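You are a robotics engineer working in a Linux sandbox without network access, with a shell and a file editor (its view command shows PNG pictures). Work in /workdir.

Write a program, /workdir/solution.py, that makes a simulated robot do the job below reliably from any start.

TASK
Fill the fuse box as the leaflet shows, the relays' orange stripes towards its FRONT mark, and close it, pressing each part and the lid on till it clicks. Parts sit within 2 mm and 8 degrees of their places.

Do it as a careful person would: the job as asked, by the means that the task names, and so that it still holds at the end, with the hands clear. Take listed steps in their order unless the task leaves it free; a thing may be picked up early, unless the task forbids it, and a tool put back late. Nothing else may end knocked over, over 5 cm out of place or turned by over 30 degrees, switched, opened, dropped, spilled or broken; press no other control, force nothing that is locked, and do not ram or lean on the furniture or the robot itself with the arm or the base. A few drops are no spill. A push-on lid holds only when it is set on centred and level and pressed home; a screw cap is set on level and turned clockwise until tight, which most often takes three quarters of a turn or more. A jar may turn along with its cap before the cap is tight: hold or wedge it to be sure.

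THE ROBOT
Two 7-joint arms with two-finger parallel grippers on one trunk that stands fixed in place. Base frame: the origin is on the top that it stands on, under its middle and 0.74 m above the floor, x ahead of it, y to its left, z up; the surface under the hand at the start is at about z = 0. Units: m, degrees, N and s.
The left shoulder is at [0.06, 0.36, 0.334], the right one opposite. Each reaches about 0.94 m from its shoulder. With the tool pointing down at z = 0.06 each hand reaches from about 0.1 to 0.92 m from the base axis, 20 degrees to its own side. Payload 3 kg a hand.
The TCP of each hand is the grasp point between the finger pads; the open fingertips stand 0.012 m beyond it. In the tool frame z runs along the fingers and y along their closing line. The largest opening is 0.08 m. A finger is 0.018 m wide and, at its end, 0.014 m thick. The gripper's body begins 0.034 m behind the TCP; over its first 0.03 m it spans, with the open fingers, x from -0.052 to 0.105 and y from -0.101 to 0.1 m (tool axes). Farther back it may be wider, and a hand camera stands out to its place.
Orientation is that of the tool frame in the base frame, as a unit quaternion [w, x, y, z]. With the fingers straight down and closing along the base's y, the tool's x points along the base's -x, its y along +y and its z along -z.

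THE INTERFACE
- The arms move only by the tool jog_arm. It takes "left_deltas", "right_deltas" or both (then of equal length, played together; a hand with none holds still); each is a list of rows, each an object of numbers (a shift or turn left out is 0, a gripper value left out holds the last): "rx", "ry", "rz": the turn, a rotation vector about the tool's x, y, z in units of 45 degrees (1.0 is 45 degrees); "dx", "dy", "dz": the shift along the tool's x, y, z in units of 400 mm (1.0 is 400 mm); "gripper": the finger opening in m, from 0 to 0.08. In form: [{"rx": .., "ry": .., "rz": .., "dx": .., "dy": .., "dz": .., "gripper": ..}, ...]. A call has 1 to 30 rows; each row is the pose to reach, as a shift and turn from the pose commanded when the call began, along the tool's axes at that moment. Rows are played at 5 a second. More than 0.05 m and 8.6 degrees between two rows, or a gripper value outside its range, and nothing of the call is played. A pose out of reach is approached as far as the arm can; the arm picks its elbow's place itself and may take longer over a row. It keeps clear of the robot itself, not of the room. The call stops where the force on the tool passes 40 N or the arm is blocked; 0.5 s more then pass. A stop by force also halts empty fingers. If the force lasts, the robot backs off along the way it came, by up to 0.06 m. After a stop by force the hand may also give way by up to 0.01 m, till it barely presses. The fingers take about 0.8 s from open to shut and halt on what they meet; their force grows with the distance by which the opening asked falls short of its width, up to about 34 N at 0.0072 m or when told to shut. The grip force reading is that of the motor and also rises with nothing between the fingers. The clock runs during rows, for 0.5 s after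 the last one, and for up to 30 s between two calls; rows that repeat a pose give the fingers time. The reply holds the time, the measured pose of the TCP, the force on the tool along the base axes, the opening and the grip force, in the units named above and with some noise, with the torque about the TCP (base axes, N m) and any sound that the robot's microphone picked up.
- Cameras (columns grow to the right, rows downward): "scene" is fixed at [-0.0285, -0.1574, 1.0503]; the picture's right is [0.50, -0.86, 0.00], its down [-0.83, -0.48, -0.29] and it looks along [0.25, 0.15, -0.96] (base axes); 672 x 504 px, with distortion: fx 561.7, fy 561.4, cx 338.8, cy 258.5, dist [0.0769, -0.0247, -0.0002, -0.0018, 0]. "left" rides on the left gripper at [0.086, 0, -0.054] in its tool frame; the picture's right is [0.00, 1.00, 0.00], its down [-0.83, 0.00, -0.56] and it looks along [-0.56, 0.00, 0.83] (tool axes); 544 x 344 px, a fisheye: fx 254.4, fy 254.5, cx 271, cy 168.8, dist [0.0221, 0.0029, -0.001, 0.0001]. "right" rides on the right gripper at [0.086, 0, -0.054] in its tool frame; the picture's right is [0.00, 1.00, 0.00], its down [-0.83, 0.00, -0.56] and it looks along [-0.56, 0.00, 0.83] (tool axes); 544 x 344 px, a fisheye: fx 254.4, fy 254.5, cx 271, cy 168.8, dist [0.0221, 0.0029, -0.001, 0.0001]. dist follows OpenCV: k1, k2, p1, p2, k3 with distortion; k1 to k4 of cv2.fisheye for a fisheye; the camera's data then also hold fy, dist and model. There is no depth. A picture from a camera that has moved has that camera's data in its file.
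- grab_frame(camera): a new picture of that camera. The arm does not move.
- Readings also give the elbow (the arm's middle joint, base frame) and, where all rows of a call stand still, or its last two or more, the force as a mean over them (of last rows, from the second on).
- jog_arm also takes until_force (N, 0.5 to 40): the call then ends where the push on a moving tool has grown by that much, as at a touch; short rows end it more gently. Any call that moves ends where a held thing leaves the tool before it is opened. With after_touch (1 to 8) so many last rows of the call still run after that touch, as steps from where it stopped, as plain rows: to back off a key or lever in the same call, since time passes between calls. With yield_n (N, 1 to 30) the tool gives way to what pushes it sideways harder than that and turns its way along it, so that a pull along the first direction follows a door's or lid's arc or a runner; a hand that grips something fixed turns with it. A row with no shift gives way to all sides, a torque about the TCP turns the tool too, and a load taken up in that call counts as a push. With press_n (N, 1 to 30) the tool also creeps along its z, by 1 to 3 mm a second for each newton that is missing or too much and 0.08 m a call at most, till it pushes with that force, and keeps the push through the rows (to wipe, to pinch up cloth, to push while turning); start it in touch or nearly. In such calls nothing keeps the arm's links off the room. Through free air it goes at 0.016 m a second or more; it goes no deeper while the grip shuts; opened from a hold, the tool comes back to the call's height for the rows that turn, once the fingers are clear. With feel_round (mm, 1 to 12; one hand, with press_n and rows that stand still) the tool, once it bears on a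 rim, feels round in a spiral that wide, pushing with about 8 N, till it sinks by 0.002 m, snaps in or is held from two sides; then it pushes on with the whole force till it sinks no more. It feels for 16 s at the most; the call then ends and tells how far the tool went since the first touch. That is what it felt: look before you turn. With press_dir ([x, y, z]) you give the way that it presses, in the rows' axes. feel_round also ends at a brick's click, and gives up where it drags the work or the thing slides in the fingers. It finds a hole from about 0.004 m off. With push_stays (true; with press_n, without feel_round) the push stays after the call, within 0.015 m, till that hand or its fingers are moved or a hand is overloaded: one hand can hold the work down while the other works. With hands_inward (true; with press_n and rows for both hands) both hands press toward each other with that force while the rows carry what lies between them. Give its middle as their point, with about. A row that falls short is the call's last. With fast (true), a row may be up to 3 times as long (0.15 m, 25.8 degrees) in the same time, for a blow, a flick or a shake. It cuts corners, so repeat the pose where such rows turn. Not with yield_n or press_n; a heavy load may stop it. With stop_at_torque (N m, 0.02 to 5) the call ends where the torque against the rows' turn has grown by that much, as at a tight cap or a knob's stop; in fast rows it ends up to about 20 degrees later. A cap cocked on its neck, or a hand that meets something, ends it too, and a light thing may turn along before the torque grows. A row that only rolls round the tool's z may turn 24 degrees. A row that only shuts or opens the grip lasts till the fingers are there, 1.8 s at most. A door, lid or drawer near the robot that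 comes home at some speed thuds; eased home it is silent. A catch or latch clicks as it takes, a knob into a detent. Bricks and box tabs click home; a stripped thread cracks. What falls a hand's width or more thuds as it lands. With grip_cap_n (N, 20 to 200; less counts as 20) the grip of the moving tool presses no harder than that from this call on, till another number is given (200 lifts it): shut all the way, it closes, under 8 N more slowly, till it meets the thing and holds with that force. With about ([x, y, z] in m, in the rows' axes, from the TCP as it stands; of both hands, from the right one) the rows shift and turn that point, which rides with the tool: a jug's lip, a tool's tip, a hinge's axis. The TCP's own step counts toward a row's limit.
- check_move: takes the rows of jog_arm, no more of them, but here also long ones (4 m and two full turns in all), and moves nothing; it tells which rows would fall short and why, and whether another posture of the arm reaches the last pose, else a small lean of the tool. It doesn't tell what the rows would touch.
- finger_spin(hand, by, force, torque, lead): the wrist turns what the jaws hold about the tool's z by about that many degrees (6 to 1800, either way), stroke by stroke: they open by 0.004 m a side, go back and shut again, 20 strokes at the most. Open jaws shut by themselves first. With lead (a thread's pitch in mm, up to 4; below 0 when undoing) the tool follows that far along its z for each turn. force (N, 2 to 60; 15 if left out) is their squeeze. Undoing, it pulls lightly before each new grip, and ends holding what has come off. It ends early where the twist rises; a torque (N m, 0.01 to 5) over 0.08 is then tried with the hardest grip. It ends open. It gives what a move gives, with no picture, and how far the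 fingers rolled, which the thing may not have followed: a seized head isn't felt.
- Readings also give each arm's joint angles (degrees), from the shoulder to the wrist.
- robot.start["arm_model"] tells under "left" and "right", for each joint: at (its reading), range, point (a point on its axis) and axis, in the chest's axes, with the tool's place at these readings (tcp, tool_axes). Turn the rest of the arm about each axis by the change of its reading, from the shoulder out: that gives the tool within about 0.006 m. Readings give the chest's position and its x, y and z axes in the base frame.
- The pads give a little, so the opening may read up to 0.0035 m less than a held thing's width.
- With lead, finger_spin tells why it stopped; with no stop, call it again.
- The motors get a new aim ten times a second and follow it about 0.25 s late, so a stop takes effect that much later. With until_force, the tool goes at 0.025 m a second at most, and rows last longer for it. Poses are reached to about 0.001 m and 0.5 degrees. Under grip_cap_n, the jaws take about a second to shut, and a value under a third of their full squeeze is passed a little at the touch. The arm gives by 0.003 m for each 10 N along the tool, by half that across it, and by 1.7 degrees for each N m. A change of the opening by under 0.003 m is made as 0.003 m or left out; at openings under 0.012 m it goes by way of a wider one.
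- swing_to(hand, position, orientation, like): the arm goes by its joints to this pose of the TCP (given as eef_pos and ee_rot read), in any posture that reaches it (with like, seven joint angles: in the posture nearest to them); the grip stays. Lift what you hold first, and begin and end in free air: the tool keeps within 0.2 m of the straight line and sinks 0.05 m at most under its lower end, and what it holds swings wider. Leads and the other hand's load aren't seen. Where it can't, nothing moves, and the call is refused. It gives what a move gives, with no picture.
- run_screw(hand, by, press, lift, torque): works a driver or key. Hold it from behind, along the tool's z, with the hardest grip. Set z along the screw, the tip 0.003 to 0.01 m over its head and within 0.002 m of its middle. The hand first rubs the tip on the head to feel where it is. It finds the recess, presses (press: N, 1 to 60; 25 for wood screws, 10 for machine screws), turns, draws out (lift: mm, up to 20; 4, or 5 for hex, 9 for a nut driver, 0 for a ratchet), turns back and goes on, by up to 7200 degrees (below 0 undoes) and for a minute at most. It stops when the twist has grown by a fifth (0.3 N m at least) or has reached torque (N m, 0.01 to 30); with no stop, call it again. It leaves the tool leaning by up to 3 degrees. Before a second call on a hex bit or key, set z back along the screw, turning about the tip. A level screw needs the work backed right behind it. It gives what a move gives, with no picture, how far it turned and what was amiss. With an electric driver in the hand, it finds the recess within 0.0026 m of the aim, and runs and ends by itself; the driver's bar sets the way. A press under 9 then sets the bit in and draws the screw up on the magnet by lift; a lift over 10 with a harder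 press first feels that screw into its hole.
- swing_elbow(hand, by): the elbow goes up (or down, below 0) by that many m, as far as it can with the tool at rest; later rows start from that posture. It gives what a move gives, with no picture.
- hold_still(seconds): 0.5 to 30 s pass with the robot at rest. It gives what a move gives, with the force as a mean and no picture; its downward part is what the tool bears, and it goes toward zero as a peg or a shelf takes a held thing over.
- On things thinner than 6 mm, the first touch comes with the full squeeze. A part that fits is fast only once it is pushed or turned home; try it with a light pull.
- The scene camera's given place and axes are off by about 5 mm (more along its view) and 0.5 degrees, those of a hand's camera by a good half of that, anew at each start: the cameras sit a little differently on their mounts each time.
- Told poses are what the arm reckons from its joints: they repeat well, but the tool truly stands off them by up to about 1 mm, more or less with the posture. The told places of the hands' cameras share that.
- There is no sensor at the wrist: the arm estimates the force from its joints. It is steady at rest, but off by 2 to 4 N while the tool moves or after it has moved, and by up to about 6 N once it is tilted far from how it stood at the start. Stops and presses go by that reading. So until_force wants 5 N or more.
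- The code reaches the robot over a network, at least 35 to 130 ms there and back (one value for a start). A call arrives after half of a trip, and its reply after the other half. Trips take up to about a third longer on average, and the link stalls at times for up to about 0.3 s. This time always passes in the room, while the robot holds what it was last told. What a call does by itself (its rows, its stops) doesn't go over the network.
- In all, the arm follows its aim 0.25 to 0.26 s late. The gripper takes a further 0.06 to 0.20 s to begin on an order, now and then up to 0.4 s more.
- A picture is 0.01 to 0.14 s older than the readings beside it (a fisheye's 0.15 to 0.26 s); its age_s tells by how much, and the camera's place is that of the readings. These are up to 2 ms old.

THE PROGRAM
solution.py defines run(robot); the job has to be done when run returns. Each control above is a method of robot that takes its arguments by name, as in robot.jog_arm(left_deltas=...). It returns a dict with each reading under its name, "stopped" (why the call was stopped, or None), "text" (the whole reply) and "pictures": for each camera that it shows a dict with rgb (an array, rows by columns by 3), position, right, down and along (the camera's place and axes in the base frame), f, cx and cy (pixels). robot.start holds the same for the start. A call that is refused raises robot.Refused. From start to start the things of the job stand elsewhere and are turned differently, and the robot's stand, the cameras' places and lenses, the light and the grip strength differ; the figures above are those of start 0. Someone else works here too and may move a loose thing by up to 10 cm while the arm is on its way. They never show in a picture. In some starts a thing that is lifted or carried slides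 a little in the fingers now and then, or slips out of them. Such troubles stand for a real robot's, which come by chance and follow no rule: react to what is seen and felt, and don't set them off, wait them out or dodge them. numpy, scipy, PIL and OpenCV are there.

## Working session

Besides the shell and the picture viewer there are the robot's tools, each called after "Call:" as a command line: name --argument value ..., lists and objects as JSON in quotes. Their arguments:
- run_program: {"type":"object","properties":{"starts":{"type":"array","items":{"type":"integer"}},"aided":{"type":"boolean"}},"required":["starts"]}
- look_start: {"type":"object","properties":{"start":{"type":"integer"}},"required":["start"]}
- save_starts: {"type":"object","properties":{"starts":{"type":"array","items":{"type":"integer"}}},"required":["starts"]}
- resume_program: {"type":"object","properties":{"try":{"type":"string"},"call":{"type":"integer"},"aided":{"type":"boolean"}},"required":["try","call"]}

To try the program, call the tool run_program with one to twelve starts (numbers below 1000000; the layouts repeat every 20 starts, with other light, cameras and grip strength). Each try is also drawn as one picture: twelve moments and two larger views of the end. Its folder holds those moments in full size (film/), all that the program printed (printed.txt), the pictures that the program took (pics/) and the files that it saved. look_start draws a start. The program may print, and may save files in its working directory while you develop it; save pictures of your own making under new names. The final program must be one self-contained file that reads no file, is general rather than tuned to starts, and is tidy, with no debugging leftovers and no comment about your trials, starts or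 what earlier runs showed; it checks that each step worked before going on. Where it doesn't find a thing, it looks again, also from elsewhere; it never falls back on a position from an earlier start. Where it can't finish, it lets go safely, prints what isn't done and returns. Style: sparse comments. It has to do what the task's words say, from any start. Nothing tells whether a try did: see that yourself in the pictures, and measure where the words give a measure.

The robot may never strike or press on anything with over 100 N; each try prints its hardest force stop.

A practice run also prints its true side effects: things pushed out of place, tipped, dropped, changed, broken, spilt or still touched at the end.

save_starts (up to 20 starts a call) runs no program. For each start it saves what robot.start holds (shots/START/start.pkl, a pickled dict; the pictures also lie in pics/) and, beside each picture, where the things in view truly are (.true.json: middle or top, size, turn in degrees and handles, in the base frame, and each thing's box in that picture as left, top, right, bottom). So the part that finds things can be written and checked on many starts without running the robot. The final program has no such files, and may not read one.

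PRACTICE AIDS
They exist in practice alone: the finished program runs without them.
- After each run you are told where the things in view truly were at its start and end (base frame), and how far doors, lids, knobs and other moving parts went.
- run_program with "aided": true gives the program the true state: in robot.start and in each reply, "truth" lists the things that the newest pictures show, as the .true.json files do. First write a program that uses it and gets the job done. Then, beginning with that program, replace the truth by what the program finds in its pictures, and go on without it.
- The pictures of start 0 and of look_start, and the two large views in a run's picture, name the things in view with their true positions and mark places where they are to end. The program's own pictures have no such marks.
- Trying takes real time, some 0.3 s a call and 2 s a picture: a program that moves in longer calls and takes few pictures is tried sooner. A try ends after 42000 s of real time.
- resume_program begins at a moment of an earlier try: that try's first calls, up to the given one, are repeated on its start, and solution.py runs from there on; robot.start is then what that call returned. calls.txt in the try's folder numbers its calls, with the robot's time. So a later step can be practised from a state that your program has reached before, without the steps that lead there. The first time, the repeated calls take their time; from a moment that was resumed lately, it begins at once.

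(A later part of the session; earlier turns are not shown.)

```bash
cd /workdir && cat src/b_view.py src/e_job.py | grep -v '#dbg$'
```

```text
# ---------------------------------------------------------------- hands and cameras

DOWN = np.diag([-1.0, 1.0, -1.0])
TIP, WRIST = 12.9, -215
CAMERA = Pose((86, 0, -54.6), turn(Y, -34.24) @ turn(Z, 90))
PALM = [Solid.between((-33, -101, -140), (33, 101, -34)),
        Solid.between((-53, -32, -140), (106, 32, -34))]


def fingers(opening):
    inner = opening / 2
    return [Solid.between((-width, side * (inner + near), low), (width, side * (inner + far), high))
            for side in (-1, 1)
            for width, near, far, low, high in ((9, 0, 14, -8, TIP), (10.5, 3, 24, -20, -8),
                                                (10.5, 12, 34, -34, -20))]


class View:
    """A fisheye picture with the pose of the hand that took it."""

    def __init__(self, picture, tool, mount, opening, gains):
        self.rgb, self.opening = np.float32(picture["rgb"] * gains), opening
        self.focal = np.array([picture["f"], picture["fy"]])
        self.middle = np.array([picture["cx"], picture["cy"]])
        self.warp = np.r_[picture["dist"][::-1], 1]
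        self.size = np.array(self.rgb.shape[1::-1])
        self.grey = self.rgb.mean(-1)
        self.set_pose(tool, mount)

    def set_pose(self, tool, mount):
        self.tool, self.pose = tool, tool @ mount
        self.hand = [s.placed(tool, "grey") for s in fingers(self.opening) + PALM[:1]]

    @property
    def all_pixels(self):
        return grid(*map(np.arange, self.size)).transpose(1, 0, 2)

    @cached_property
    def all_rays(self):
        return self.rays(self.all_pixels).astype(np.float32)

    def project(self, points, pose=None):
        q = (pose or self.pose).inv @ points
        radius = norm(q[..., :2]) + 1e-9
        angle = np.arctan2(radius, q[..., 2])
        scale = angle * np.polyval(self.warp, angle ** 2) / radius
        return q[..., :2] * scale[..., None] * self.focal + self.middle

    def rays(self, pixels):
        flat = (pixels - self.middle) / self.focal
        angle = bent = norm(flat) + 1e-9
        for _ in range(5):
            angle = bent / np.polyval(self.warp, angle ** 2)
        return np.concatenate([flat * (np.sin(angle) / bent)[..., None],
                               np.cos(angle)[..., None]], -1) @ self.pose.R.T

    def covers(self, pixels):
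        inside = np.all((pixels > 3) & (pixels < self.size - 4), -1)
        return inside & (norm((pixels - self.middle) / self.focal) < 1.04)

    def sees(self, points, solids=()):
        rays = points - self.pose.p
        free = first_hit(self.hand + list(solids), self.pose.p, rays / norm(rays)[..., None])
        return self.covers(self.project(points)) & (free > norm(rays) - 1)


def sample(image, pixels, method=cv2.INTER_LINEAR):
    flat = pixels.reshape(len(pixels), -1, 2).astype(np.float32)
    values = cv2.remap(image, flat[..., 0], flat[..., 1], method)
    return values.reshape(pixels.shape[:-1] + image.shape[2:])


# ---------------------------------------------------------------- finding the box

def find_box(view):
    """Rough pose of the kit: a dark rectangle with the white labels on it."""
    step = 1.5
    plan = grid(np.arange(0, 620, step), np.arange(-400, 400, step), [BOX_TOP])[:, :, 0]
    seen = view.sees(plan)
    image = np.log(sample(view.grey, view.project(plan)) + 10)
    image = np.where(seen, image - np.median(image[seen]), 0).astype(np.float32)
    cells = grid(*[np.arange(-96, 97) * step] * 2)
    outside = (np.abs(cells) - np.divide(BOX_SIZE, 2)).max(-1)
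    text = np.any([np.all(np.abs(cells - label[:2]) < (3.5, reach - 1), -1)
                   for label, reach in zip(LABELS, LABEL_REACH)], 0)
    blank, around = (outside < 0) & ~text, (outside > 8) & (outside < 20)
    pattern = (text / text.sum() + 0.5 * around / around.sum()
               - 1.5 * blank / blank.sum()).astype(np.float32)

    def match(yaw):
        turned = cv2.warpAffine(pattern, cv2.getRotationMatrix2D((96, 96), yaw, 1), pattern.shape)
        score = cv2.filter2D(image, -1, turned, borderType=cv2.BORDER_CONSTANT)
        return score.max(), yaw, plan.reshape(-1, 3)[score.argmax()] * (1, 1, 0)

    rough = max(map(match, range(-180, 180, 5)), key=lambda m: m[0])[1]
    _, yaw, place = max(map(match, rough + np.arange(-3, 3.1, 0.5)), key=lambda m: m[0])
    return Pose(place, turn(Z, yaw))


def read_labels(view, kit):
    """The socket labels that are in plain sight, and their pixel centres."""
    points, pixels = [], []
    for label, reach in zip(LABELS, LABEL_REACH):
        centre = label
        patch = grid(np.linspace(-6.3, 6.3, 43), np.linspace(-reach - 0.6, reach + 0.6, 75), [0])[:, :, 0]
        if not view.sees(kit @ (centre + patch[::21, ::37])).all():
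            continue
        for _ in range(5):
            grey = sample(view.grey, view.project(kit @ (centre + patch)))
            dark, bright = np.percentile(grey, (35, 98))
            ink = np.clip(grey - dark - 0.15 * (bright - dark), 0, None) + 1e-6
            peak = cv2.dilate(cv2.GaussianBlur(grey, (0, 0), 1).max(0)[None], np.ones((1, 17)))
            ink /= np.maximum(cv2.GaussianBlur(peak, (0, 0), 5) - dark, 10)
            centre = centre + np.tensordot(ink, patch, 2) / ink.sum()
        if bright > dark + 25 and np.percentile(grey[[0, -1]], 95) < dark + 0.35 * (bright - dark):
            points.append(label)
            pixels.append(view.project(kit @ centre))
    return np.reshape(points, (-1, 3)), np.reshape(pixels, (-1, 2))


def levelled(pose):
    return Pose(pose.p * (1, 1, 0), turn(Z, turn_of(pose.R)[2]))


def align(view, box, read, leeway):
    """The box's pose as this one view has it, and how many of the points read in it agree."""
    start, move = box, np.zeros(6)
    for _ in range(3):
        points, pixels = read(box)

        def misses(v):
            return np.r_[(view.project(start.nudged(v) @ points) - pixels).ravel() / 0.25, v / leeway]

        move = least_squares(misses, move, loss="soft_l1").x
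        box = start.nudged(move)
    return box, int(np.sum(norm(view.project(box @ points) - pixels) < 0.8))


def fit_labels(view, box, leeway=(8, 8, 8, 1, 1, 2)):
    return align(view, box, lambda guess: read_labels(view, guess), leeway)


class Lettering:
    """The look of the empty box's labels, half by half, to find them again where parts hide some."""
    STEP, REACH = 0.25, 16
    SPOTS = np.concatenate([LABELS + side * LABEL_REACH[:, None] * Y for side in (-0.45, 0.45)])
    PATCH = STEP * grid(range(-13 - REACH, 17 + REACH), range(-22 - REACH, 23 + REACH), [0])[:, :, 0]
    CORE = np.s_[REACH:-REACH, REACH:-REACH]

    def __init__(self):
        self.looks = np.zeros((len(self.SPOTS),) + self.PATCH[self.CORE].shape[:2], np.float32)

    def patches(self, view, box, solids=()):
        rim = self.SPOTS[:, None] + grid((-4, 0, 4.5), (-6, -2, 2, 6), [0]).reshape(-1, 3)
        for index in np.flatnonzero(view.sees(box @ rim, solids).all(1)):
            yield index, np.sqrt(sample(view.grey, view.project(box @ (self.SPOTS[index] + self.PATCH))))

    def learn(self, view, box):
        box, count = fit_labels(view, box)
        for index, patch in self.patches(view, box) if count >= 6 else ():
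            core = patch[self.CORE]
            self.looks[index] += (core - core.mean()) * (150 / norm(box @ self.SPOTS[index] - view.pose.p)) ** 8

    def read(self, view, box, solids):
        points, pixels = [], []
        for index, patch in self.patches(view, box, solids):
            match = cv2.matchTemplate(patch, self.looks[index], cv2.TM_CCOEFF_NORMED)
            peak = np.array(np.unravel_index(match.argmax(), match.shape)) - self.REACH
            if self.looks[index].any() and match.max() > 0.8 and np.abs(peak).max() < self.REACH:
                points.append(self.SPOTS[index])
                pixels.append(view.project(box @ (points[-1] + (*self.STEP * peak, 0))))
        return np.reshape(points, (-1, 3)), np.reshape(pixels, (-1, 2))

    def fit(self, view, box, solids):
        return align(view, box, lambda guess: self.read(view, guess, solids), (1.5, 1.5, 0.3, 0.08, 0.08, 0.4))


def fit_mount(views, kit, mount):
    """Camera mount and kit pose from several views of the labels; the kit's height is known."""
    loose = (8, 8, 8, 2, 2, 1)
    readings = []
    for view in views:
        seen, count = fit_labels(view, kit, leeway=loose)
        if count >= 6:
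            points, pixels = read_labels(view, seen)
            good = norm(view.project(seen @ points) - pixels) < 0.8
            readings.append((view, points[good], pixels[good]))
    if len(readings) < 3:
        raise Setback("too few views show the box's labels")

    def unpack(v):
        return kit.nudged([v[0], v[1], 0, 0, 0, v[2]]), mount.nudged(v[3:9])

    def misses(v):
        box, camera = unpack(v)
        out = [v[3:6] / 5, v[6:9] / 0.6]
        for (view, points, pixels), slop in zip(readings, v[9:].reshape(-1, 6)):
            off = view.project(box @ points, view.tool.nudged(slop) @ camera) - pixels
            out += [off.ravel() / 0.15, slop[:3] / 0.3, slop[3:] / 0.05]
        return np.concatenate(out)

    return unpack(least_squares(misses, np.zeros(9 + 6 * len(readings))).x)


# ---------------------------------------------------------------- moving about

CRUISE = 76
ROBOT = [Solid.standing(45, 0, 100, 100, 0, 900)] + [
    solid for y in (-360, 360)
    for solid in (Post.standing(60, y, 202, 202, 0, 420), Solid.standing(55, y, 160, 240, 220, 420))]


@cache
def hand_points(opening):
    return np.concatenate([s.skin(3) for s in fingers(opening)] + [s.skin(14) for s in PALM])


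def standing_off(tool):
    """The pose from which the hand comes down to a grasp."""
    return tool @ Pose(-Z * max(45, CRUISE - 4 + TIP - tool.p[2]))


class Bench:
    """Both arms at the kit: calibration, and travel that keeps clear of what stands there."""

    def __init__(self, robot):
        self.link = Link(robot)
        self.arms = [Arm(self.link, side) for side in ("right", "left")]
        self.kit = self.box = None
        self.room, self.parts, self.lettering = [], [], Lettering()

    def other(self, arm):
        return self.arms[arm is self.arms[0]]

    def where(self, part):
        return self.box @ part.place if part.home else self.kit @ part.pose

    def obstacles(self, but=None, gone=()):
        if not self.kit:
            return ROBOT
        solids = [s.placed(self.kit) for s in [BOARD] + FITTINGS]
        solids += [s.placed(self.box) for s in BOX] + self.room + ROBOT
        parts = [part for part in self.parts if part.pose and part not in (but, *gone)]
        return sum([part.solids(self.where(part)) for part in parts], solids)

    def off_walls(self, points, radius=85):
        return np.all([wall.distance(points) > radius for wall in self.room], 0)

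    def ease(self, arm, poses):
        """Joint angles and strain for each pose; the strain is inf where the arm can't take it."""
        q, strain = arm.chain.solve(poses)
        p, R, joints, _ = arm.chain.forward(q)
        shoulder = arm.chain.points[0]
        # An elbow that leans back may drift outwards.
        drifted = shoulder + np.outer(np.sin(np.maximum(-q[:, 1], 0)), 225 * Y * np.sign(shoulder[1]))
        past_other = norm((joints[:, 5] - self.other(arm).chain.points[0])[:, :2]) > 192
        clear = (past_other & self.off_walls(joints[:, 2], 120) & self.off_walls(drifted, 120)
                 & self.off_walls(joints[:, 5]) & self.off_walls(p + WRIST * R[:, :, 2]))
        return q, np.where(clear, strain, np.inf)

    def toil(self, arm, poses):
        """The strain of working at each pose; more where the hand can't stand over it, or is near a shoulder."""
        over = [pose + max(110 - pose.p[2], 0) * Z for pose in poses]
        low, high = self.ease(arm, poses + over)[1].reshape(2, -1)
        palm = np.concatenate([solid.skin(35) for solid in PALM])
        points = np.array([standing_off(pose) @ palm for pose in poses])
        room = np.min([solid.distance(points).min(1) for solid in ROBOT], 0)
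        return low + 2 * np.isinf(high) + np.where(room > 0, np.maximum(1 - room / 40, 0), np.inf)

    def upright(self, x, y, z, yaw):
        return self.kit @ Pose((x, y, z), turn(Z, yaw) @ DOWN)

    def travel(self, arm, goal, load=(), grip=None):
        """Go up, across and down, turning the way round that the joints allow."""
        points = np.concatenate([hand_points(round(max(arm.opening, grip or 0)))] + [s.skin(4) for s in load])
        solids, shares = self.obstacles(), np.linspace(0, 1, 15)[:, None]

        def raised(pose, floor=CRUISE):
            return pose + max(0, floor - (pose @ points)[:, 2].min()) * Z

        def free_path(start, end):
            arc, R = arm.chain.forward(arm.joints + shares * (arm.chain.solve([end])[0] - arm.joints))[:2]
            line = start.p + shares * (end.p - start.p)
            # On a long straight way the hand passes near its shoulder, and the elbow leans far back.
            ways = (arc, line) if start.gap(end)[0] > 280 else (line, arc)
            bows = [line + bow * np.sin(np.pi * shares) * X for bow in (-70, 70)]
            margin = min(clearance(solids, pose @ points, 5) for pose in (start, end)) - 1
            for places, floor in product((*ways, *bows), (CRUISE - 10, CRUISE + 50)):
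                path = [raised(Pose(*spot), floor) for spot in zip(places, R)][1:-1]
                if (all(clearance(solids, pose @ points) > margin for pose in path)
                        and np.isfinite(self.ease(arm, path)[1][2:-2]).all() and arm.reaches(path + [end])):
                    return path

        if clearance(solids, goal @ hand_points(round(arm.opening if grip is None else grip))) < -1:
            raise Setback(f"no room for the {arm.side} hand")
        if raised(arm.aim).gap(arm.aim)[0] > 1:
            arm.move(raised(arm.aim))
        arm.raise_elbow()
        end = raised(goal)
        path = free_path(arm.aim, end)
        if not path and goal is arm.home:
            arm.move(raised(arm.aim, CRUISE + 60))
            if arm.swing(end):
                return arm.move(goal, grip=grip)
        if not path and (goal is arm.home or arm.aim.gap(arm.home)[0] < 10):
            raise Setback(f"no free way for the {arm.side} hand")
        if not path:
            self.travel(arm, arm.home, load)
            return self.travel(arm, goal, load, grip)
        # On the way home the elbow comes to lean back, and must not do so sideways.
        while goal is arm.home and arm.aim.gap(end)[0] > 280 and len(path) > 5:
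            arm.move(path[4], via=path[:4])
            path = [] if arm.swing(end) else path[5:]
            arm.raise_elbow(slack=25)
        arm.move(end, grip=grip, via=path)
        if end.gap(goal)[0] > 1:
            arm.move(goal, 22)

    def take_turn(self, arm):
        idle = self.other(arm)
        if idle.pose.gap(idle.home)[0] > 10:
            self.travel(idle, idle.home)

    def look_from(self, arm, pose, grip=80):
        self.take_turn(arm)
        self.travel(arm, pose, grip=grip)
        return arm.look()

    def strain(self, arm, poses, opening=80):
        """How awkward each pose is for this arm; inf where it is out of reach or blocked."""
        solids, points = self.obstacles(), hand_points(opening)
        return np.array([s if np.isfinite(s) and clearance(solids, pose @ points) > 6 else np.inf
                         for s, pose in zip(self.ease(arm, poses)[1], poses)])

    def easiest(self, poses):
        """The first of the poses that an arm takes with ease, and that arm; None where there is none."""
        strain = np.array([self.strain(arm, poses) for arm in self.arms]).T
        return next(((self.arms[s.argmin()], pose) for s, pose in zip(strain, poses) if s.min() < 1), None)

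    def register(self):
        """Find the box, then calibrate each hand's height and camera on it."""
        for arm in self.arms:
            arm.raise_elbow()
            arm.move(arm.home, via=[arm.aim + (400 - arm.aim.p[2]) * Z])
        scout = self.arms[0]
        for x, y in ((360, 0), (400, -140), (400, 140), (470, 0)):
            view = self.look_from(scout, Pose((x, y, 260), turn(Y, 25) @ DOWN))
            kit, count = fit_labels(view, find_box(view))
            if count >= 8:
                break
        else:
            raise Setback("the fuse box is not in sight")
        self.kit = self.box = levelled(kit)
        self.room = [s.placed(self.kit) for s in ROOM]
        for arm in self.arms:
            arm.home += (self.kit.p[0] + 315 - arm.home.p[0]) * X
        for arm in self.arms:
            self.calibrate(arm, first=arm is scout)

    def calibrate(self, arm, first):
        away = -np.sign(arm.home.p[1])
        self.take_turn(arm)
        spots = [self.upright(0, y * away, BOX_TOP + TIP, yaw * away) for y in (21, 65) for yaw in (0, 45, 90)]
        spot = spots[np.argmin(self.strain(arm, [spot + 14 * Z for spot in spots], 0).round(1))]
        self.travel(arm, spot + 14 * Z, grip=0)
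        if not arm.touch(spot + -10 * Z) or arm.pose.gap(spot)[0] > 9:
            raise Setback("the box's top is not where it was seen")
        arm.shift_bias((spot.p - arm.pose.p) * Z)
        views = []
        for yaw, z in ((0, 135), (45, 165), (90, 145), (165, 135), (-70, 150)):
            poses = [self.upright(x, y * away, z, yaw * away) for x in (0, 25) for y in (0, 40, -40)]
            strain = self.strain(arm, poses).round(1)
            if strain.min() < 1.5:
                views.append(self.look_from(arm, poses[strain.argmin()]))
        kit, arm.mount = fit_mount(views, self.kit, CAMERA)
        arm.gains *= white_balance(views, kit)
        if first:
            self.kit = self.box = kit
        for view in views:
            view.set_pose(view.tool, arm.mount)
            self.lettering.learn(view, kit)
        arm.shift_bias(self.kit.p - kit.p)
```

```bash
cd /workdir && cat src/c_parts.py | grep -v '#dbg$'
```

```text
# ---------------------------------------------------------------- colours

# Hue in degrees, least and most saturation.
TINTS = {"neutral": (90, 0, 0.02), "board": (172, 0.06, 0.09), "wood": (68, 0.07, 0.1),
         "pink": (10, 0.11, 0.3), "red": (34, 0.2, 1), "amber": (57, 0.16, 1),
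         "yellow": (81, 0.19, 1), "green": (160, 0.19, 1), "blue": (249, 0.14, 1)}
LIGHT = ("neutral", "grey", "white", "label")
AMBER = ("amber", "orange", "brown", "brass")
LOOKALIKES = {**dict.fromkeys(LIGHT, LIGHT + ("black", "box")), **dict.fromkeys(AMBER, AMBER),
              **dict.fromkeys(("grey", "white"), LIGHT + ("black",)), "black": ("black", "box")}


def white_balance(views, kit):
    """The gains that take out a camera's colour cast, judged by the board on both sides of the box."""
    board = kit @ grid(range(-70, 215, 6), np.r_[-265:-125:6, 125:265:6], [BOARD_TOP]).reshape(-1, 3)
    box = [solid.placed(kit) for solid in BOX]
    seen = np.concatenate([sample(view.rgb, view.project(board[None]))[0, view.sees(board, box)] for view in views]) + 4
    return (0.29, 0.39, 0.32) / np.median(seen / seen.sum(1, keepdims=True), 0)


def colour_maps(rgb, on_board, on_box):
    """For each colour, how much each pixel speaks for it, from -1 to 1."""
    def gap(chroma, name):
        hue, least, most = TINTS[name]
        turned = chroma * np.complex64(np.exp(-1j * np.radians(hue)))
        return np.abs(turned - np.clip(turned.real, least, most)) + (on_board & (name == "wood"))

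    smooth = cv2.GaussianBlur(rgb, (0, 0), 0.7) + 4
    red, green, blue = np.moveaxis(smooth, -1, 0)
    chroma = 0.707 * (red - green) + 0.408j * (red + green - 2 * blue)
    total, value = smooth.sum(-1), smooth.max(-1)
    board, wood = (gap(chroma / total, name) < 0.03 for name in ("board", "wood"))
    ground = np.float32((board | wood) & (value > 0.5 * np.median(value))) + 1e-6
    lit = ground * value / (1 + 0.4 * wood)
    light = (cv2.blur(lit, (71, 71)) + 0.05 * lit.sum() / ground.sum()) / (cv2.blur(ground, (71, 71)) + 0.05)
    # Glare adds white but takes no colour away, so bright pixels are not scaled down.
    chroma /= np.where(on_board, np.minimum(total, 2.8 * light), total)
    gaps = {name: gap(chroma, name) for name in TINTS}
    best, second = np.partition(list(gaps.values()), 1, axis=0)[:2]
    maps = {name: np.tanh((np.where(g > best, best, second) - g) / 0.025) for name, g in gaps.items()}

    if on_box.any():
        sheen = np.where(on_box, value, np.median(value[on_box])).clip(0, 255).astype(np.uint8)
        light = np.where(on_box, 3.6 * cv2.medianBlur(sheen, 101), light)

    def brighter(share):
        return np.tanh(np.log(value / light / share) / 0.25)

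    maps["black"] = np.maximum(np.minimum(maps["neutral"], -brighter(0.7)),
                               np.minimum(np.maximum(maps["neutral"], maps["board"]), -brighter(0.35)))
    maps["grey"] = maps["white"] = np.minimum(maps["neutral"], brighter(0.4))
    maps["brown"] = np.minimum(maps["amber"], -brighter(1.4))
    maps["orange"] = np.minimum(maps["amber"], np.maximum(brighter(0.8), 0.4))
    maps["warm"] = ~on_board * (np.minimum(gaps["wood"], gaps["amber"]) == best)
    maps["label"] = np.maximum(maps["neutral"], np.minimum(maps["board"], 0))
    maps["brass"] = np.maximum(np.maximum(maps["amber"], maps["yellow"]), -0.25)
    return {name: m.astype(np.float32) for name, m in maps.items()}


class Sight:
    """A view together with the known things that hide parts in it or look like them."""

    def __init__(self, view, things):
        self.view, self.maps = view, {}
        self.depth = np.full(view.grey.shape, 2000, np.float32)
        self.shows = np.full(view.grey.shape, -1)
        self.things = list(things) + view.hand
        rays = view.all_rays
        for index, solid in enumerate(self.things):
            way, radius = solid.pose.p - view.pose.p, norm(solid.half)
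            cone = np.sqrt(way @ way - radius ** 2) if way @ way > radius ** 2 else -np.inf
            near = np.nonzero(rays @ way > cone)
            depth = solid.entry(view.pose.p, rays[near])
            front = depth < self.depth[near]
            near = near[0][front], near[1][front]
            self.depth[near], self.shows[near] = depth[front], index
        self.depth[~view.covers(view.all_pixels)] = 0
        on_board = self.showing(lambda colour: colour not in ("wood", None))
        on_box = self.showing(lambda colour: colour == "box")
        self.colours = colour_maps(view.rgb, cv2.erode(on_board, np.ones((5, 5))) > 0, on_box > 0)

    def showing(self, test):
        return np.array([test(thing.colour) for thing in self.things] + [False], np.uint8)[self.shows]

    def evidence(self, colour):
        """Where a known thing explains the colour, it says nothing for a part."""
        if colour not in self.maps:
            alike = self.showing(lambda other: other is None or other in LOOKALIKES.get(colour, [colour]))
            self.maps[colour] = np.minimum(self.colours[colour], 1 - cv2.dilate(alike, np.ones((3, 3))))
        return self.maps[colour]

    def look_up(self, points):
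        pixels = self.view.project(points).astype(np.float32)
        depth = cv2.remap(self.depth, pixels[..., 0], pixels[..., 1], cv2.INTER_NEAREST)
        return pixels, norm(points - self.view.pose.p) < depth + 1.5


# ---------------------------------------------------------------- the parts
# Part frame: origin in the middle of the top face, z out of it, a relay's stripe towards -x.

class Kind:
    """A shape: body, pins and the mark on its top.

    The fingers take it bite deep. Less than entry above its place, it is inside its socket.
    """

    def __init__(self, name, size, bite, entry, mark, pins=(), depth=0, metal=None):
        self.name, self.size, self.bite, self.entry = name, np.array(size, float), bite, entry
        self.body = Solid.standing(0, 0, *size[:2], -size[2], 0)
        self.pins = [Solid.standing(*plan, -size[2] - depth, -size[2], metal) for plan in pins]
        self.corners = np.concatenate([solid.corners() for solid in [self.body] + self.pins])
        self.height = -self.corners[:, 2].min()
        self.mark = Solid.standing(mark[0], 0, *mark[1:3], -0.01, 0.01, mark[3])
        self.keyed = mark[0] != 0
        body, mark = self.body.dots(np.cbrt(self.size.prod()) / 8), self.mark.dots(1.2)
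        self.skins = [(None, body[self.mark.distance(body[:, :3]) > 0.5])]
        if self.mark.colour:
            core = 1 if self.keyed else 0.75  # a label's rim blurs into the body's colour
            self.skins.append((self.mark.colour, mark[mark[:, 5] > 0] * (core, core, 1, 1, 1, 1, 2)))
        if self.pins:
            self.skins.append((metal, np.concatenate([pin.dots(pin.half.max() / 4) for pin in self.pins])))


CUBE = Kind("cube relay", (28, 28, 25), 9, 10, (-10.8, 3.4, 24.5, "amber"),
            [(-8.3, 0, 6.3, 0.8), (0, -8.3, 6.3, 0.8), (0, 8.3, 6.3, 0.8), (8.3, 0, 0.8, 6.3)], 11, "brass")
MICRO = Kind("micro relay", (22, 15, 25), 9, 10, (-7.8, 3, 11, "amber"),
             [(-6, -4.5, 4.8, 0.8), (-6, 4.5, 4.8, 0.8), (1.3, 0, 0.8, 6.3), (8, 0, 0.8, 6.3)], 11, "brass")
CARTRIDGE = Kind("cartridge fuse", (12, 14, 22), 8, 7.5, (0, 7.5, 11.5, "label"))
BLADE = Kind("blade fuse", (19, 5, 12), 6, 7, (0, 6, 4, None), [(x, 0, 5.2, 0.8) for x in (-4.6, 4.6)], 7, "neutral")
# The lid's handle is its body; the clear shell says nothing in a picture.
LID = Kind("lid", (14, 56, 15), 10.5, 2.5, (0, 1, 1, None), [(0, 0, 129, 223)], 25, "white")
LID.skins = LID.skins[:1]
RATING_LABEL = grid(range(-2, 3), range(-4, 5), [0]).reshape(1, -1, 3)

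# The holders on the board: the kind that each takes, its outside, and the height of its floor.
HOLDERS = [(kind, Solid.standing(*spot, length, width, BOARD_TOP, top, "white"), floor)
           for kind, length, width, top, floor, spots in (
               (CUBE, 37, 37, 24.5, 13, product((-28, 42, 112), [235])),
               (MICRO, 29, 26.5, 24.5, 13, product((-28, 42, 112), [168])),
               (CARTRIDGE, 22.5, 24.5, 17, 12, ((127, -160), (127, -205), (127, -250), (177, -182), (177, -228))),
               (BLADE, 28, 14, 20.3, 13.5, product((-28, 47), (-152, -188, -224, -260))))
           for spot in spots]
FITTINGS = CRADLE + [holder for _, holder, _ in HOLDERS]


class Part:
    """A part, its place in the box's frame, and where it was last seen in the kit's frame."""

    def __init__(self, kind, colour, place):
        self.kind, self.colour, self.place = kind, colour, Pose(place)
        self.name, self.depth = f"{colour} {kind.name}", BOX_TOP + kind.height - place[2]
        self.pose, self.home, self.failed = None, False, []
        self.places = [self.place @ Pose(R=turn(Z, yaw)) for yaw in (0, 180)[:2 - kind.keyed]]

    def solids(self, pose):
        return [self.kind.body.placed(pose, self.colour)] + [pin.placed(pose) for pin in self.kind.pins]

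    def rate(self, p, R, sights, thin=1, marks=True):
        return agreement(self.kind, self.colour, p, R, sights, thin, marks)[0]

    def quality(self, pose, sights):
        """From -1 to 1, how well the pictures bear out this pose."""
        score, area = agreement(self.kind, self.colour, pose.p[None], pose.R[None], sights)
        return score[0] / (area[0] + 150)

    def plain_top(self, pose, sights):
        """The picture area with the body's colour where a cartridge's label should be, less that without."""
        area = 0
        for sight in sights:
            eye = pose.inv @ sight.view.pose.p
            pixels, visible = sight.look_up(pose @ RATING_LABEL)
            scale = max(eye[2] / norm(eye) - 0.2, 0) * 250 ** 2 / (eye @ eye)
            area += scale * np.sum(visible * sample(sight.colours[self.colour], pixels))
        return area

    def right_end_up(self, pose, sights):
        """The pose, with top and foot swapped where the label or the pins are seen at the other end."""
        centre, axis = self.kind.body.pose, X if abs(pose.R[2, 0]) > abs(pose.R[2, 1]) else Y
        swapped = pose @ centre @ Pose(R=turn(axis, 180)) @ centre.inv
        if self.kind is CARTRIDGE:
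            wrong = self.plain_top(pose, sights) > self.plain_top(swapped, sights) + 10
        else:
            wrong = abs(pose.R[2, 2]) < 0.3 and self.quality(swapped, sights) > self.quality(pose, sights) + 0.15
        return swapped if wrong else pose

    def right_way_round(self, pose, sights):
        """The pose turned about its z so that the stripe is where the pictures show it."""
        yaws = range(0, 360, 90 if self.kind is CUBE else 180 if self.kind.keyed else 360)
        poses = [pose @ Pose(R=turn(Z, yaw)) for yaw in yaws]
        scores = [self.quality(turned, sights) + 0.02 * (turned is poses[0]) for turned in poses]
        return poses[np.argmax(scores)]

    def snap(self, pose, sights, leeway):
        kind = self.kind
        marked = [kind.mark] * bool(kind.mark.colour) + kind.pins * (not kind.keyed)
        ways = (np.array(leeway[:3]) > 0.5) * (sights[-1].view.pose.R.T[:2] @ pose.R)
        starts = [pose] + [pose @ Pose(step * way / norm(way)) for way in ways for step in (-1.2, 1.2)]
        return max((snap([kind.body] + marked, start, sights, leeway) for start in starts), key=lambda f: f[0])[1]

    def fit(self, pose, sights, floors, spread, thin=1, marks=True):
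        def rate(p, R):
            corners = self.kind.corners @ R.transpose(0, 2, 1) + p[:, None]
            sunk = floor_under(corners.mean(1), floors) - corners[..., 2].min(1)
            return self.rate(p, R, sights, thin, marks) - 40 * np.maximum(sunk, 0) ** 2

        return climb(rate, pose, spread, self.kind.body.pose.p)

    def settle(self, pose, sights, floors):
        return self.fit(pose, sights, floors, (2, 2, 1.2, 2, 2, 3), 2)


def leaflet_plan():
    """The parts in the leaflet's order; each row runs from the left to the right."""
    rows = ((CUBE, "black grey black", 41.5, (86.2, 42.2, -1.8), 63),
            (MICRO, "blue white blue", 41.5, (-37.8, -65.8, -93.8), 63),
            (CARTRIDGE, "green pink yellow blue red", 0.4, (86.4, 43.2, 0, -43.2, -86.4), 63),
            (BLADE, "red blue orange yellow red green brown blue", -37.5, np.arange(94.5, -95, -27), 58),
            (LID, "black", 0, [0], 83.5))
    return [Part(kind, colour, (x, y, top))
            for kind, colours, x, ys, top in rows for colour, y in zip(colours.split(), ys)]


def agreement(kind, colour, p, R, sights, thin=1, marks=True):
    """For many poses: the picture area for the part less that against it, and their sum."""
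    score, area = np.zeros((2, len(p)))
    for sight in sights:
        eye = np.einsum("bi,bij->bj", sight.view.pose.p - p, R)
        for shade, dots in kind.skins[:None if marks else 1]:
            dots = dots[::thin]
            rays = eye[:, None] - dots[:, :3]
            reach = norm(rays)
            weight = np.maximum((rays * dots[:, 3:6]).sum(-1), 0) * dots[:, 6] * thin * 250 ** 2 / reach ** 3
            if shade and dots[0, 2] < -1:
                weight *= np.isinf(kind.body.entry(dots[:, :3], rays))
            pixels, visible = sight.look_up(dots[:, :3] @ R.transpose(0, 2, 1) + p[:, None])
            weight *= visible
            if not shade and colour in ("black", "grey", "white"):
                # The upright faces of a colourless part take on the table's tint.
                weight *= 1 - 0.85 * (np.abs(R[:, 2] @ dots[:, 3:6].T) < 0.7) * sample(sight.colours["warm"], pixels)
            evidence = weight * sample(sight.evidence(shade or colour), pixels)
            score += evidence.sum(1)
            area += np.abs(evidence).sum(1)
    return score, area


def climb(rate, pose, spread, centre, rounds=7):
    """Random search for the best-rated pose near a given one."""
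    rng, mean, spread = np.random.default_rng(0), np.zeros(6), np.array(spread, float)
    for _ in range(rounds):
        moves = mean + spread * rng.normal(size=(70, 6))
        moves[0] = mean
        R = turn(moves[:, 3:], 1) @ pose.R
        p = pose @ centre + moves[:, :3] - R @ centre
        scores = rate(p, R)
        elite = moves[np.argsort(-scores)[:10]]
        mean, spread = elite.mean(0), 0.45 * spread + 0.55 * elite.std(0)
    best = scores.argmax()
    return scores[best], Pose(p[best], R[best])


def outline(body, view):
    """Points on the visible edges of a cuboid, in its own frame, and the edges' directions."""
    eye, points, ways = body.pose.inv @ view.pose.p, [np.zeros((0, 3))], [np.zeros((0, 3))]
    for way in np.eye(3):
        for corner in grid(*[(0,) if along else (-1, 1) for along in way]).reshape(-1, 3):
            if np.any(eye * corner > body.half) and (body.half[2] > 0.1 or corner[2] > 0):
                ends = view.project(body.pose @ ((corner + [way, -way]) * body.half))
                count = int(min(norm(ends[0] - ends[1]) / 5, 12))
                shares = (np.arange(count) + 0.5) / max(count, 1) * 1.7 - 0.85
                points.append((corner + shares[:, None] * way) * body.half)
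                ways.append(np.tile(way, (count, 1)))
    return np.concatenate(points), np.concatenate(ways)


def find_edges(view, points, ways, reach):
    """The nearest strong edge across each point: its pixel, its normal and its weight."""
    pixels = view.project(points)
    along = view.project(points + 0.1 * ways) - pixels
    along /= norm(along)[:, None]
    across, steps = along[:, ::-1] * (1, -1), np.arange(-reach - 1, reach + 1.01, 0.25)
    strip = (pixels[:, None, None] + steps[:, None, None] * across[:, None, None]
             + np.arange(-2, 3)[:, None] * along[:, None, None])
    light = (sample(view.rgb, strip, cv2.INTER_CUBIC).mean(2).clip(0) + 6) ** 1.6
    profile = light / (3 * light.mean(1, keepdims=True) ** 0.7)
    slope, steps = norm(profile[:, 6:] - profile[:, :-6]), steps[4:-4]
    before, here, after = slope[:, :-2], slope[:, 1:-1], slope[:, 2:]
    strength = (here > before) * (here >= after) * here * np.exp(-(steps / reach) ** 2)
    shifts = steps + 0.125 * (before - after) / np.minimum(before - 2 * here + after, -1e-6)
    shift = np.clip(shifts[np.arange(len(points)), strength.argmax(1)], -reach, reach)
    return pixels + shift[:, None] * across, across, np.minimum(strength.max(1), 1)


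def snap(solids, pose, sights, leeway):
    """Refine a pose by laying the edges of its cuboids on those in the pictures; gives a score too."""
    move = np.zeros(6)
    for reach in (3, 2, 1.5):
        edges, now = [], pose.nudged(move)
        for sight, solid in product(sights, solids):
            points, ways = outline(solid.placed(now), sight.view)
            if len(points):
                points = solid.pose @ points
                visible = sight.look_up((now @ points)[None])[1][0]
                if solid is not solids[0]:
                    rays = now.inv @ sight.view.pose.p - points
                    visible &= np.isinf(solids[0].entry(points + 0.002 * rays, rays))
                pixels, across, weight = find_edges(sight.view, now @ points, ways @ now.R.T, reach)
                edges.append((sight.view, points, pixels, across * (weight * visible)[:, None]))

        def misses(v):
            at = pose.nudged(v)
            return np.concatenate([((view.project(at @ points) - pixels) * across).sum(1)
                                   for view, points, pixels, across in edges])

        for _ in range(4):
            off = misses(move)
            slopes = np.array([misses(move + 0.01 * step) - off for step in np.eye(6)]) / 0.01
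            trust, stiff = 1 / (0.25 + (2 * off / reach) ** 2), 1 / np.square(leeway)
            move -= np.linalg.solve(slopes * trust @ slopes.T + np.diag(stiff), slopes * trust @ off + stiff * move)
    weights = np.concatenate([norm(across) for *_, across in edges])
    return weights @ np.exp(-(misses(move) / (weights + 1e-9)) ** 2), pose.nudged(move)


# ---------------------------------------------------------------- searching

def floor_under(points, floors):
    """The height of the highest of the level solids under each point."""
    tops = [np.where(np.all(np.abs(s.pose.inv @ points)[..., :2] < s.half[:2], -1), s.pose.p[2] + s.half[2], 0)
            for s in floors]
    return np.max(tops, 0)


def laid_flat(kind, pose, floors):
    """The nearest pose in which the part lies flat on the floor under it."""
    up, middle = pose.R[2], pose @ kind.body.pose.p
    axis = np.sign(up) * (np.abs(up) == np.abs(up).max())
    R = Rotation.align_vectors([Z], [pose.R @ axis])[0].as_matrix() @ pose.R
    flat = Pose(middle - R @ kind.body.pose.p, R)
    return flat + Z * (floor_under(middle, floors) - (flat @ kind.corners)[:, 2].min())


def likely_spots(part, sights, floors, middle, reach):
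    """Where several pictures agree on the part's colour."""
    plan = middle * (1, 1, 0) + grid(*[np.arange(-r, r + 1, 2) for r in reach], [0])[:, :, 0]
    plan[..., 2] = floor_under(plan, floors)
    kind, layers = part.kind, []
    for height in (kind.size.min() / 2, kind.height - kind.size[2] / 2):
        total, count = np.zeros((2,) + plan.shape[:2])
        for sight in sights:
            pixels, visible = sight.look_up(plan + height * Z)
            weight = visible * (200 / norm(plan - sight.view.pose.p)) ** 2
            total += weight * sample(sight.evidence(part.colour), pixels)
            count += weight
        layers.append(cv2.GaussianBlur(np.maximum(total / (count + 0.7), 0), (0, 0), kind.size.mean() / 8))
    votes, spots = np.max(layers, 0), []
    while len(spots) < 4 and votes.max() > 0.1:
        spots.append(plan.reshape(-1, 3)[votes.argmax()])
        votes[norm(plan[..., :2] - spots[-1][:2]) < kind.size.max()] = 0
    return spots


def nearest(sights, point, count=6):
    seeing = [sight for sight in sights if sight.view.sees(point[None])[0]]
    return sorted(seeing, key=lambda sight: norm(sight.view.pose.p - point))[:count]


def resting_pose(part, sights, floors, spot):
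    """The score and pose of the part at rest near a spot: the shape decides, then the marks."""
    kind, found = part.kind, []
    offsets = np.arange(-2, 3) * kind.size.max() / 7
    trials = grid(offsets, offsets, [0, 6, 12.5], np.arange(0, 180, 15)).reshape(-1, 4)
    for attitude in [np.eye(3)] + [turn(X, 180), turn(X, 90), turn(Y, 90)] * (kind is not LID):
        R = turn(trials[:, 3:] * Z, 1) @ attitude
        p = (spot + trials[:, :3] - R @ kind.body.pose.p) * (1, 1, 0)
        p[:, 2] = floor_under(p + R @ kind.body.pose.p, floors) + trials[:, 2] - (kind.corners @ attitude[2]).min()
        best = part.rate(p, R, sights, 6, marks=False).argmax()
        found.append(part.fit(Pose(p[best], R[best]), sights, floors, (2, 2, 1.5, 3, 3, 7), 3, marks=False))
    return found[0] if kind is LID else best_lookalike(part, max(found, key=lambda f: f[0])[1], sights, floors)


def best_lookalike(part, pose, sights, floors):
    """Of the poses that fill about the same space as this one, the best with its score."""
    kind, centre, found = part.kind, part.kind.body.pose, []
    for R in Rotation.create_group("O").as_matrix().round():
        twin = not kind.keyed and R[:, 0] @ (4, 2, 1) < 0
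        if not twin and np.abs(np.abs(R) @ kind.size - kind.size).max() < 3.5:
            found.append(pose @ centre @ Pose(R=R) @ centre.inv)
    scores = part.rate(np.array([f.p for f in found]), np.array([f.R for f in found]), sights)
    return max((part.settle(found[i], sights, floors) for i in np.argsort(-scores)[:6]), key=lambda f: f[0])
```

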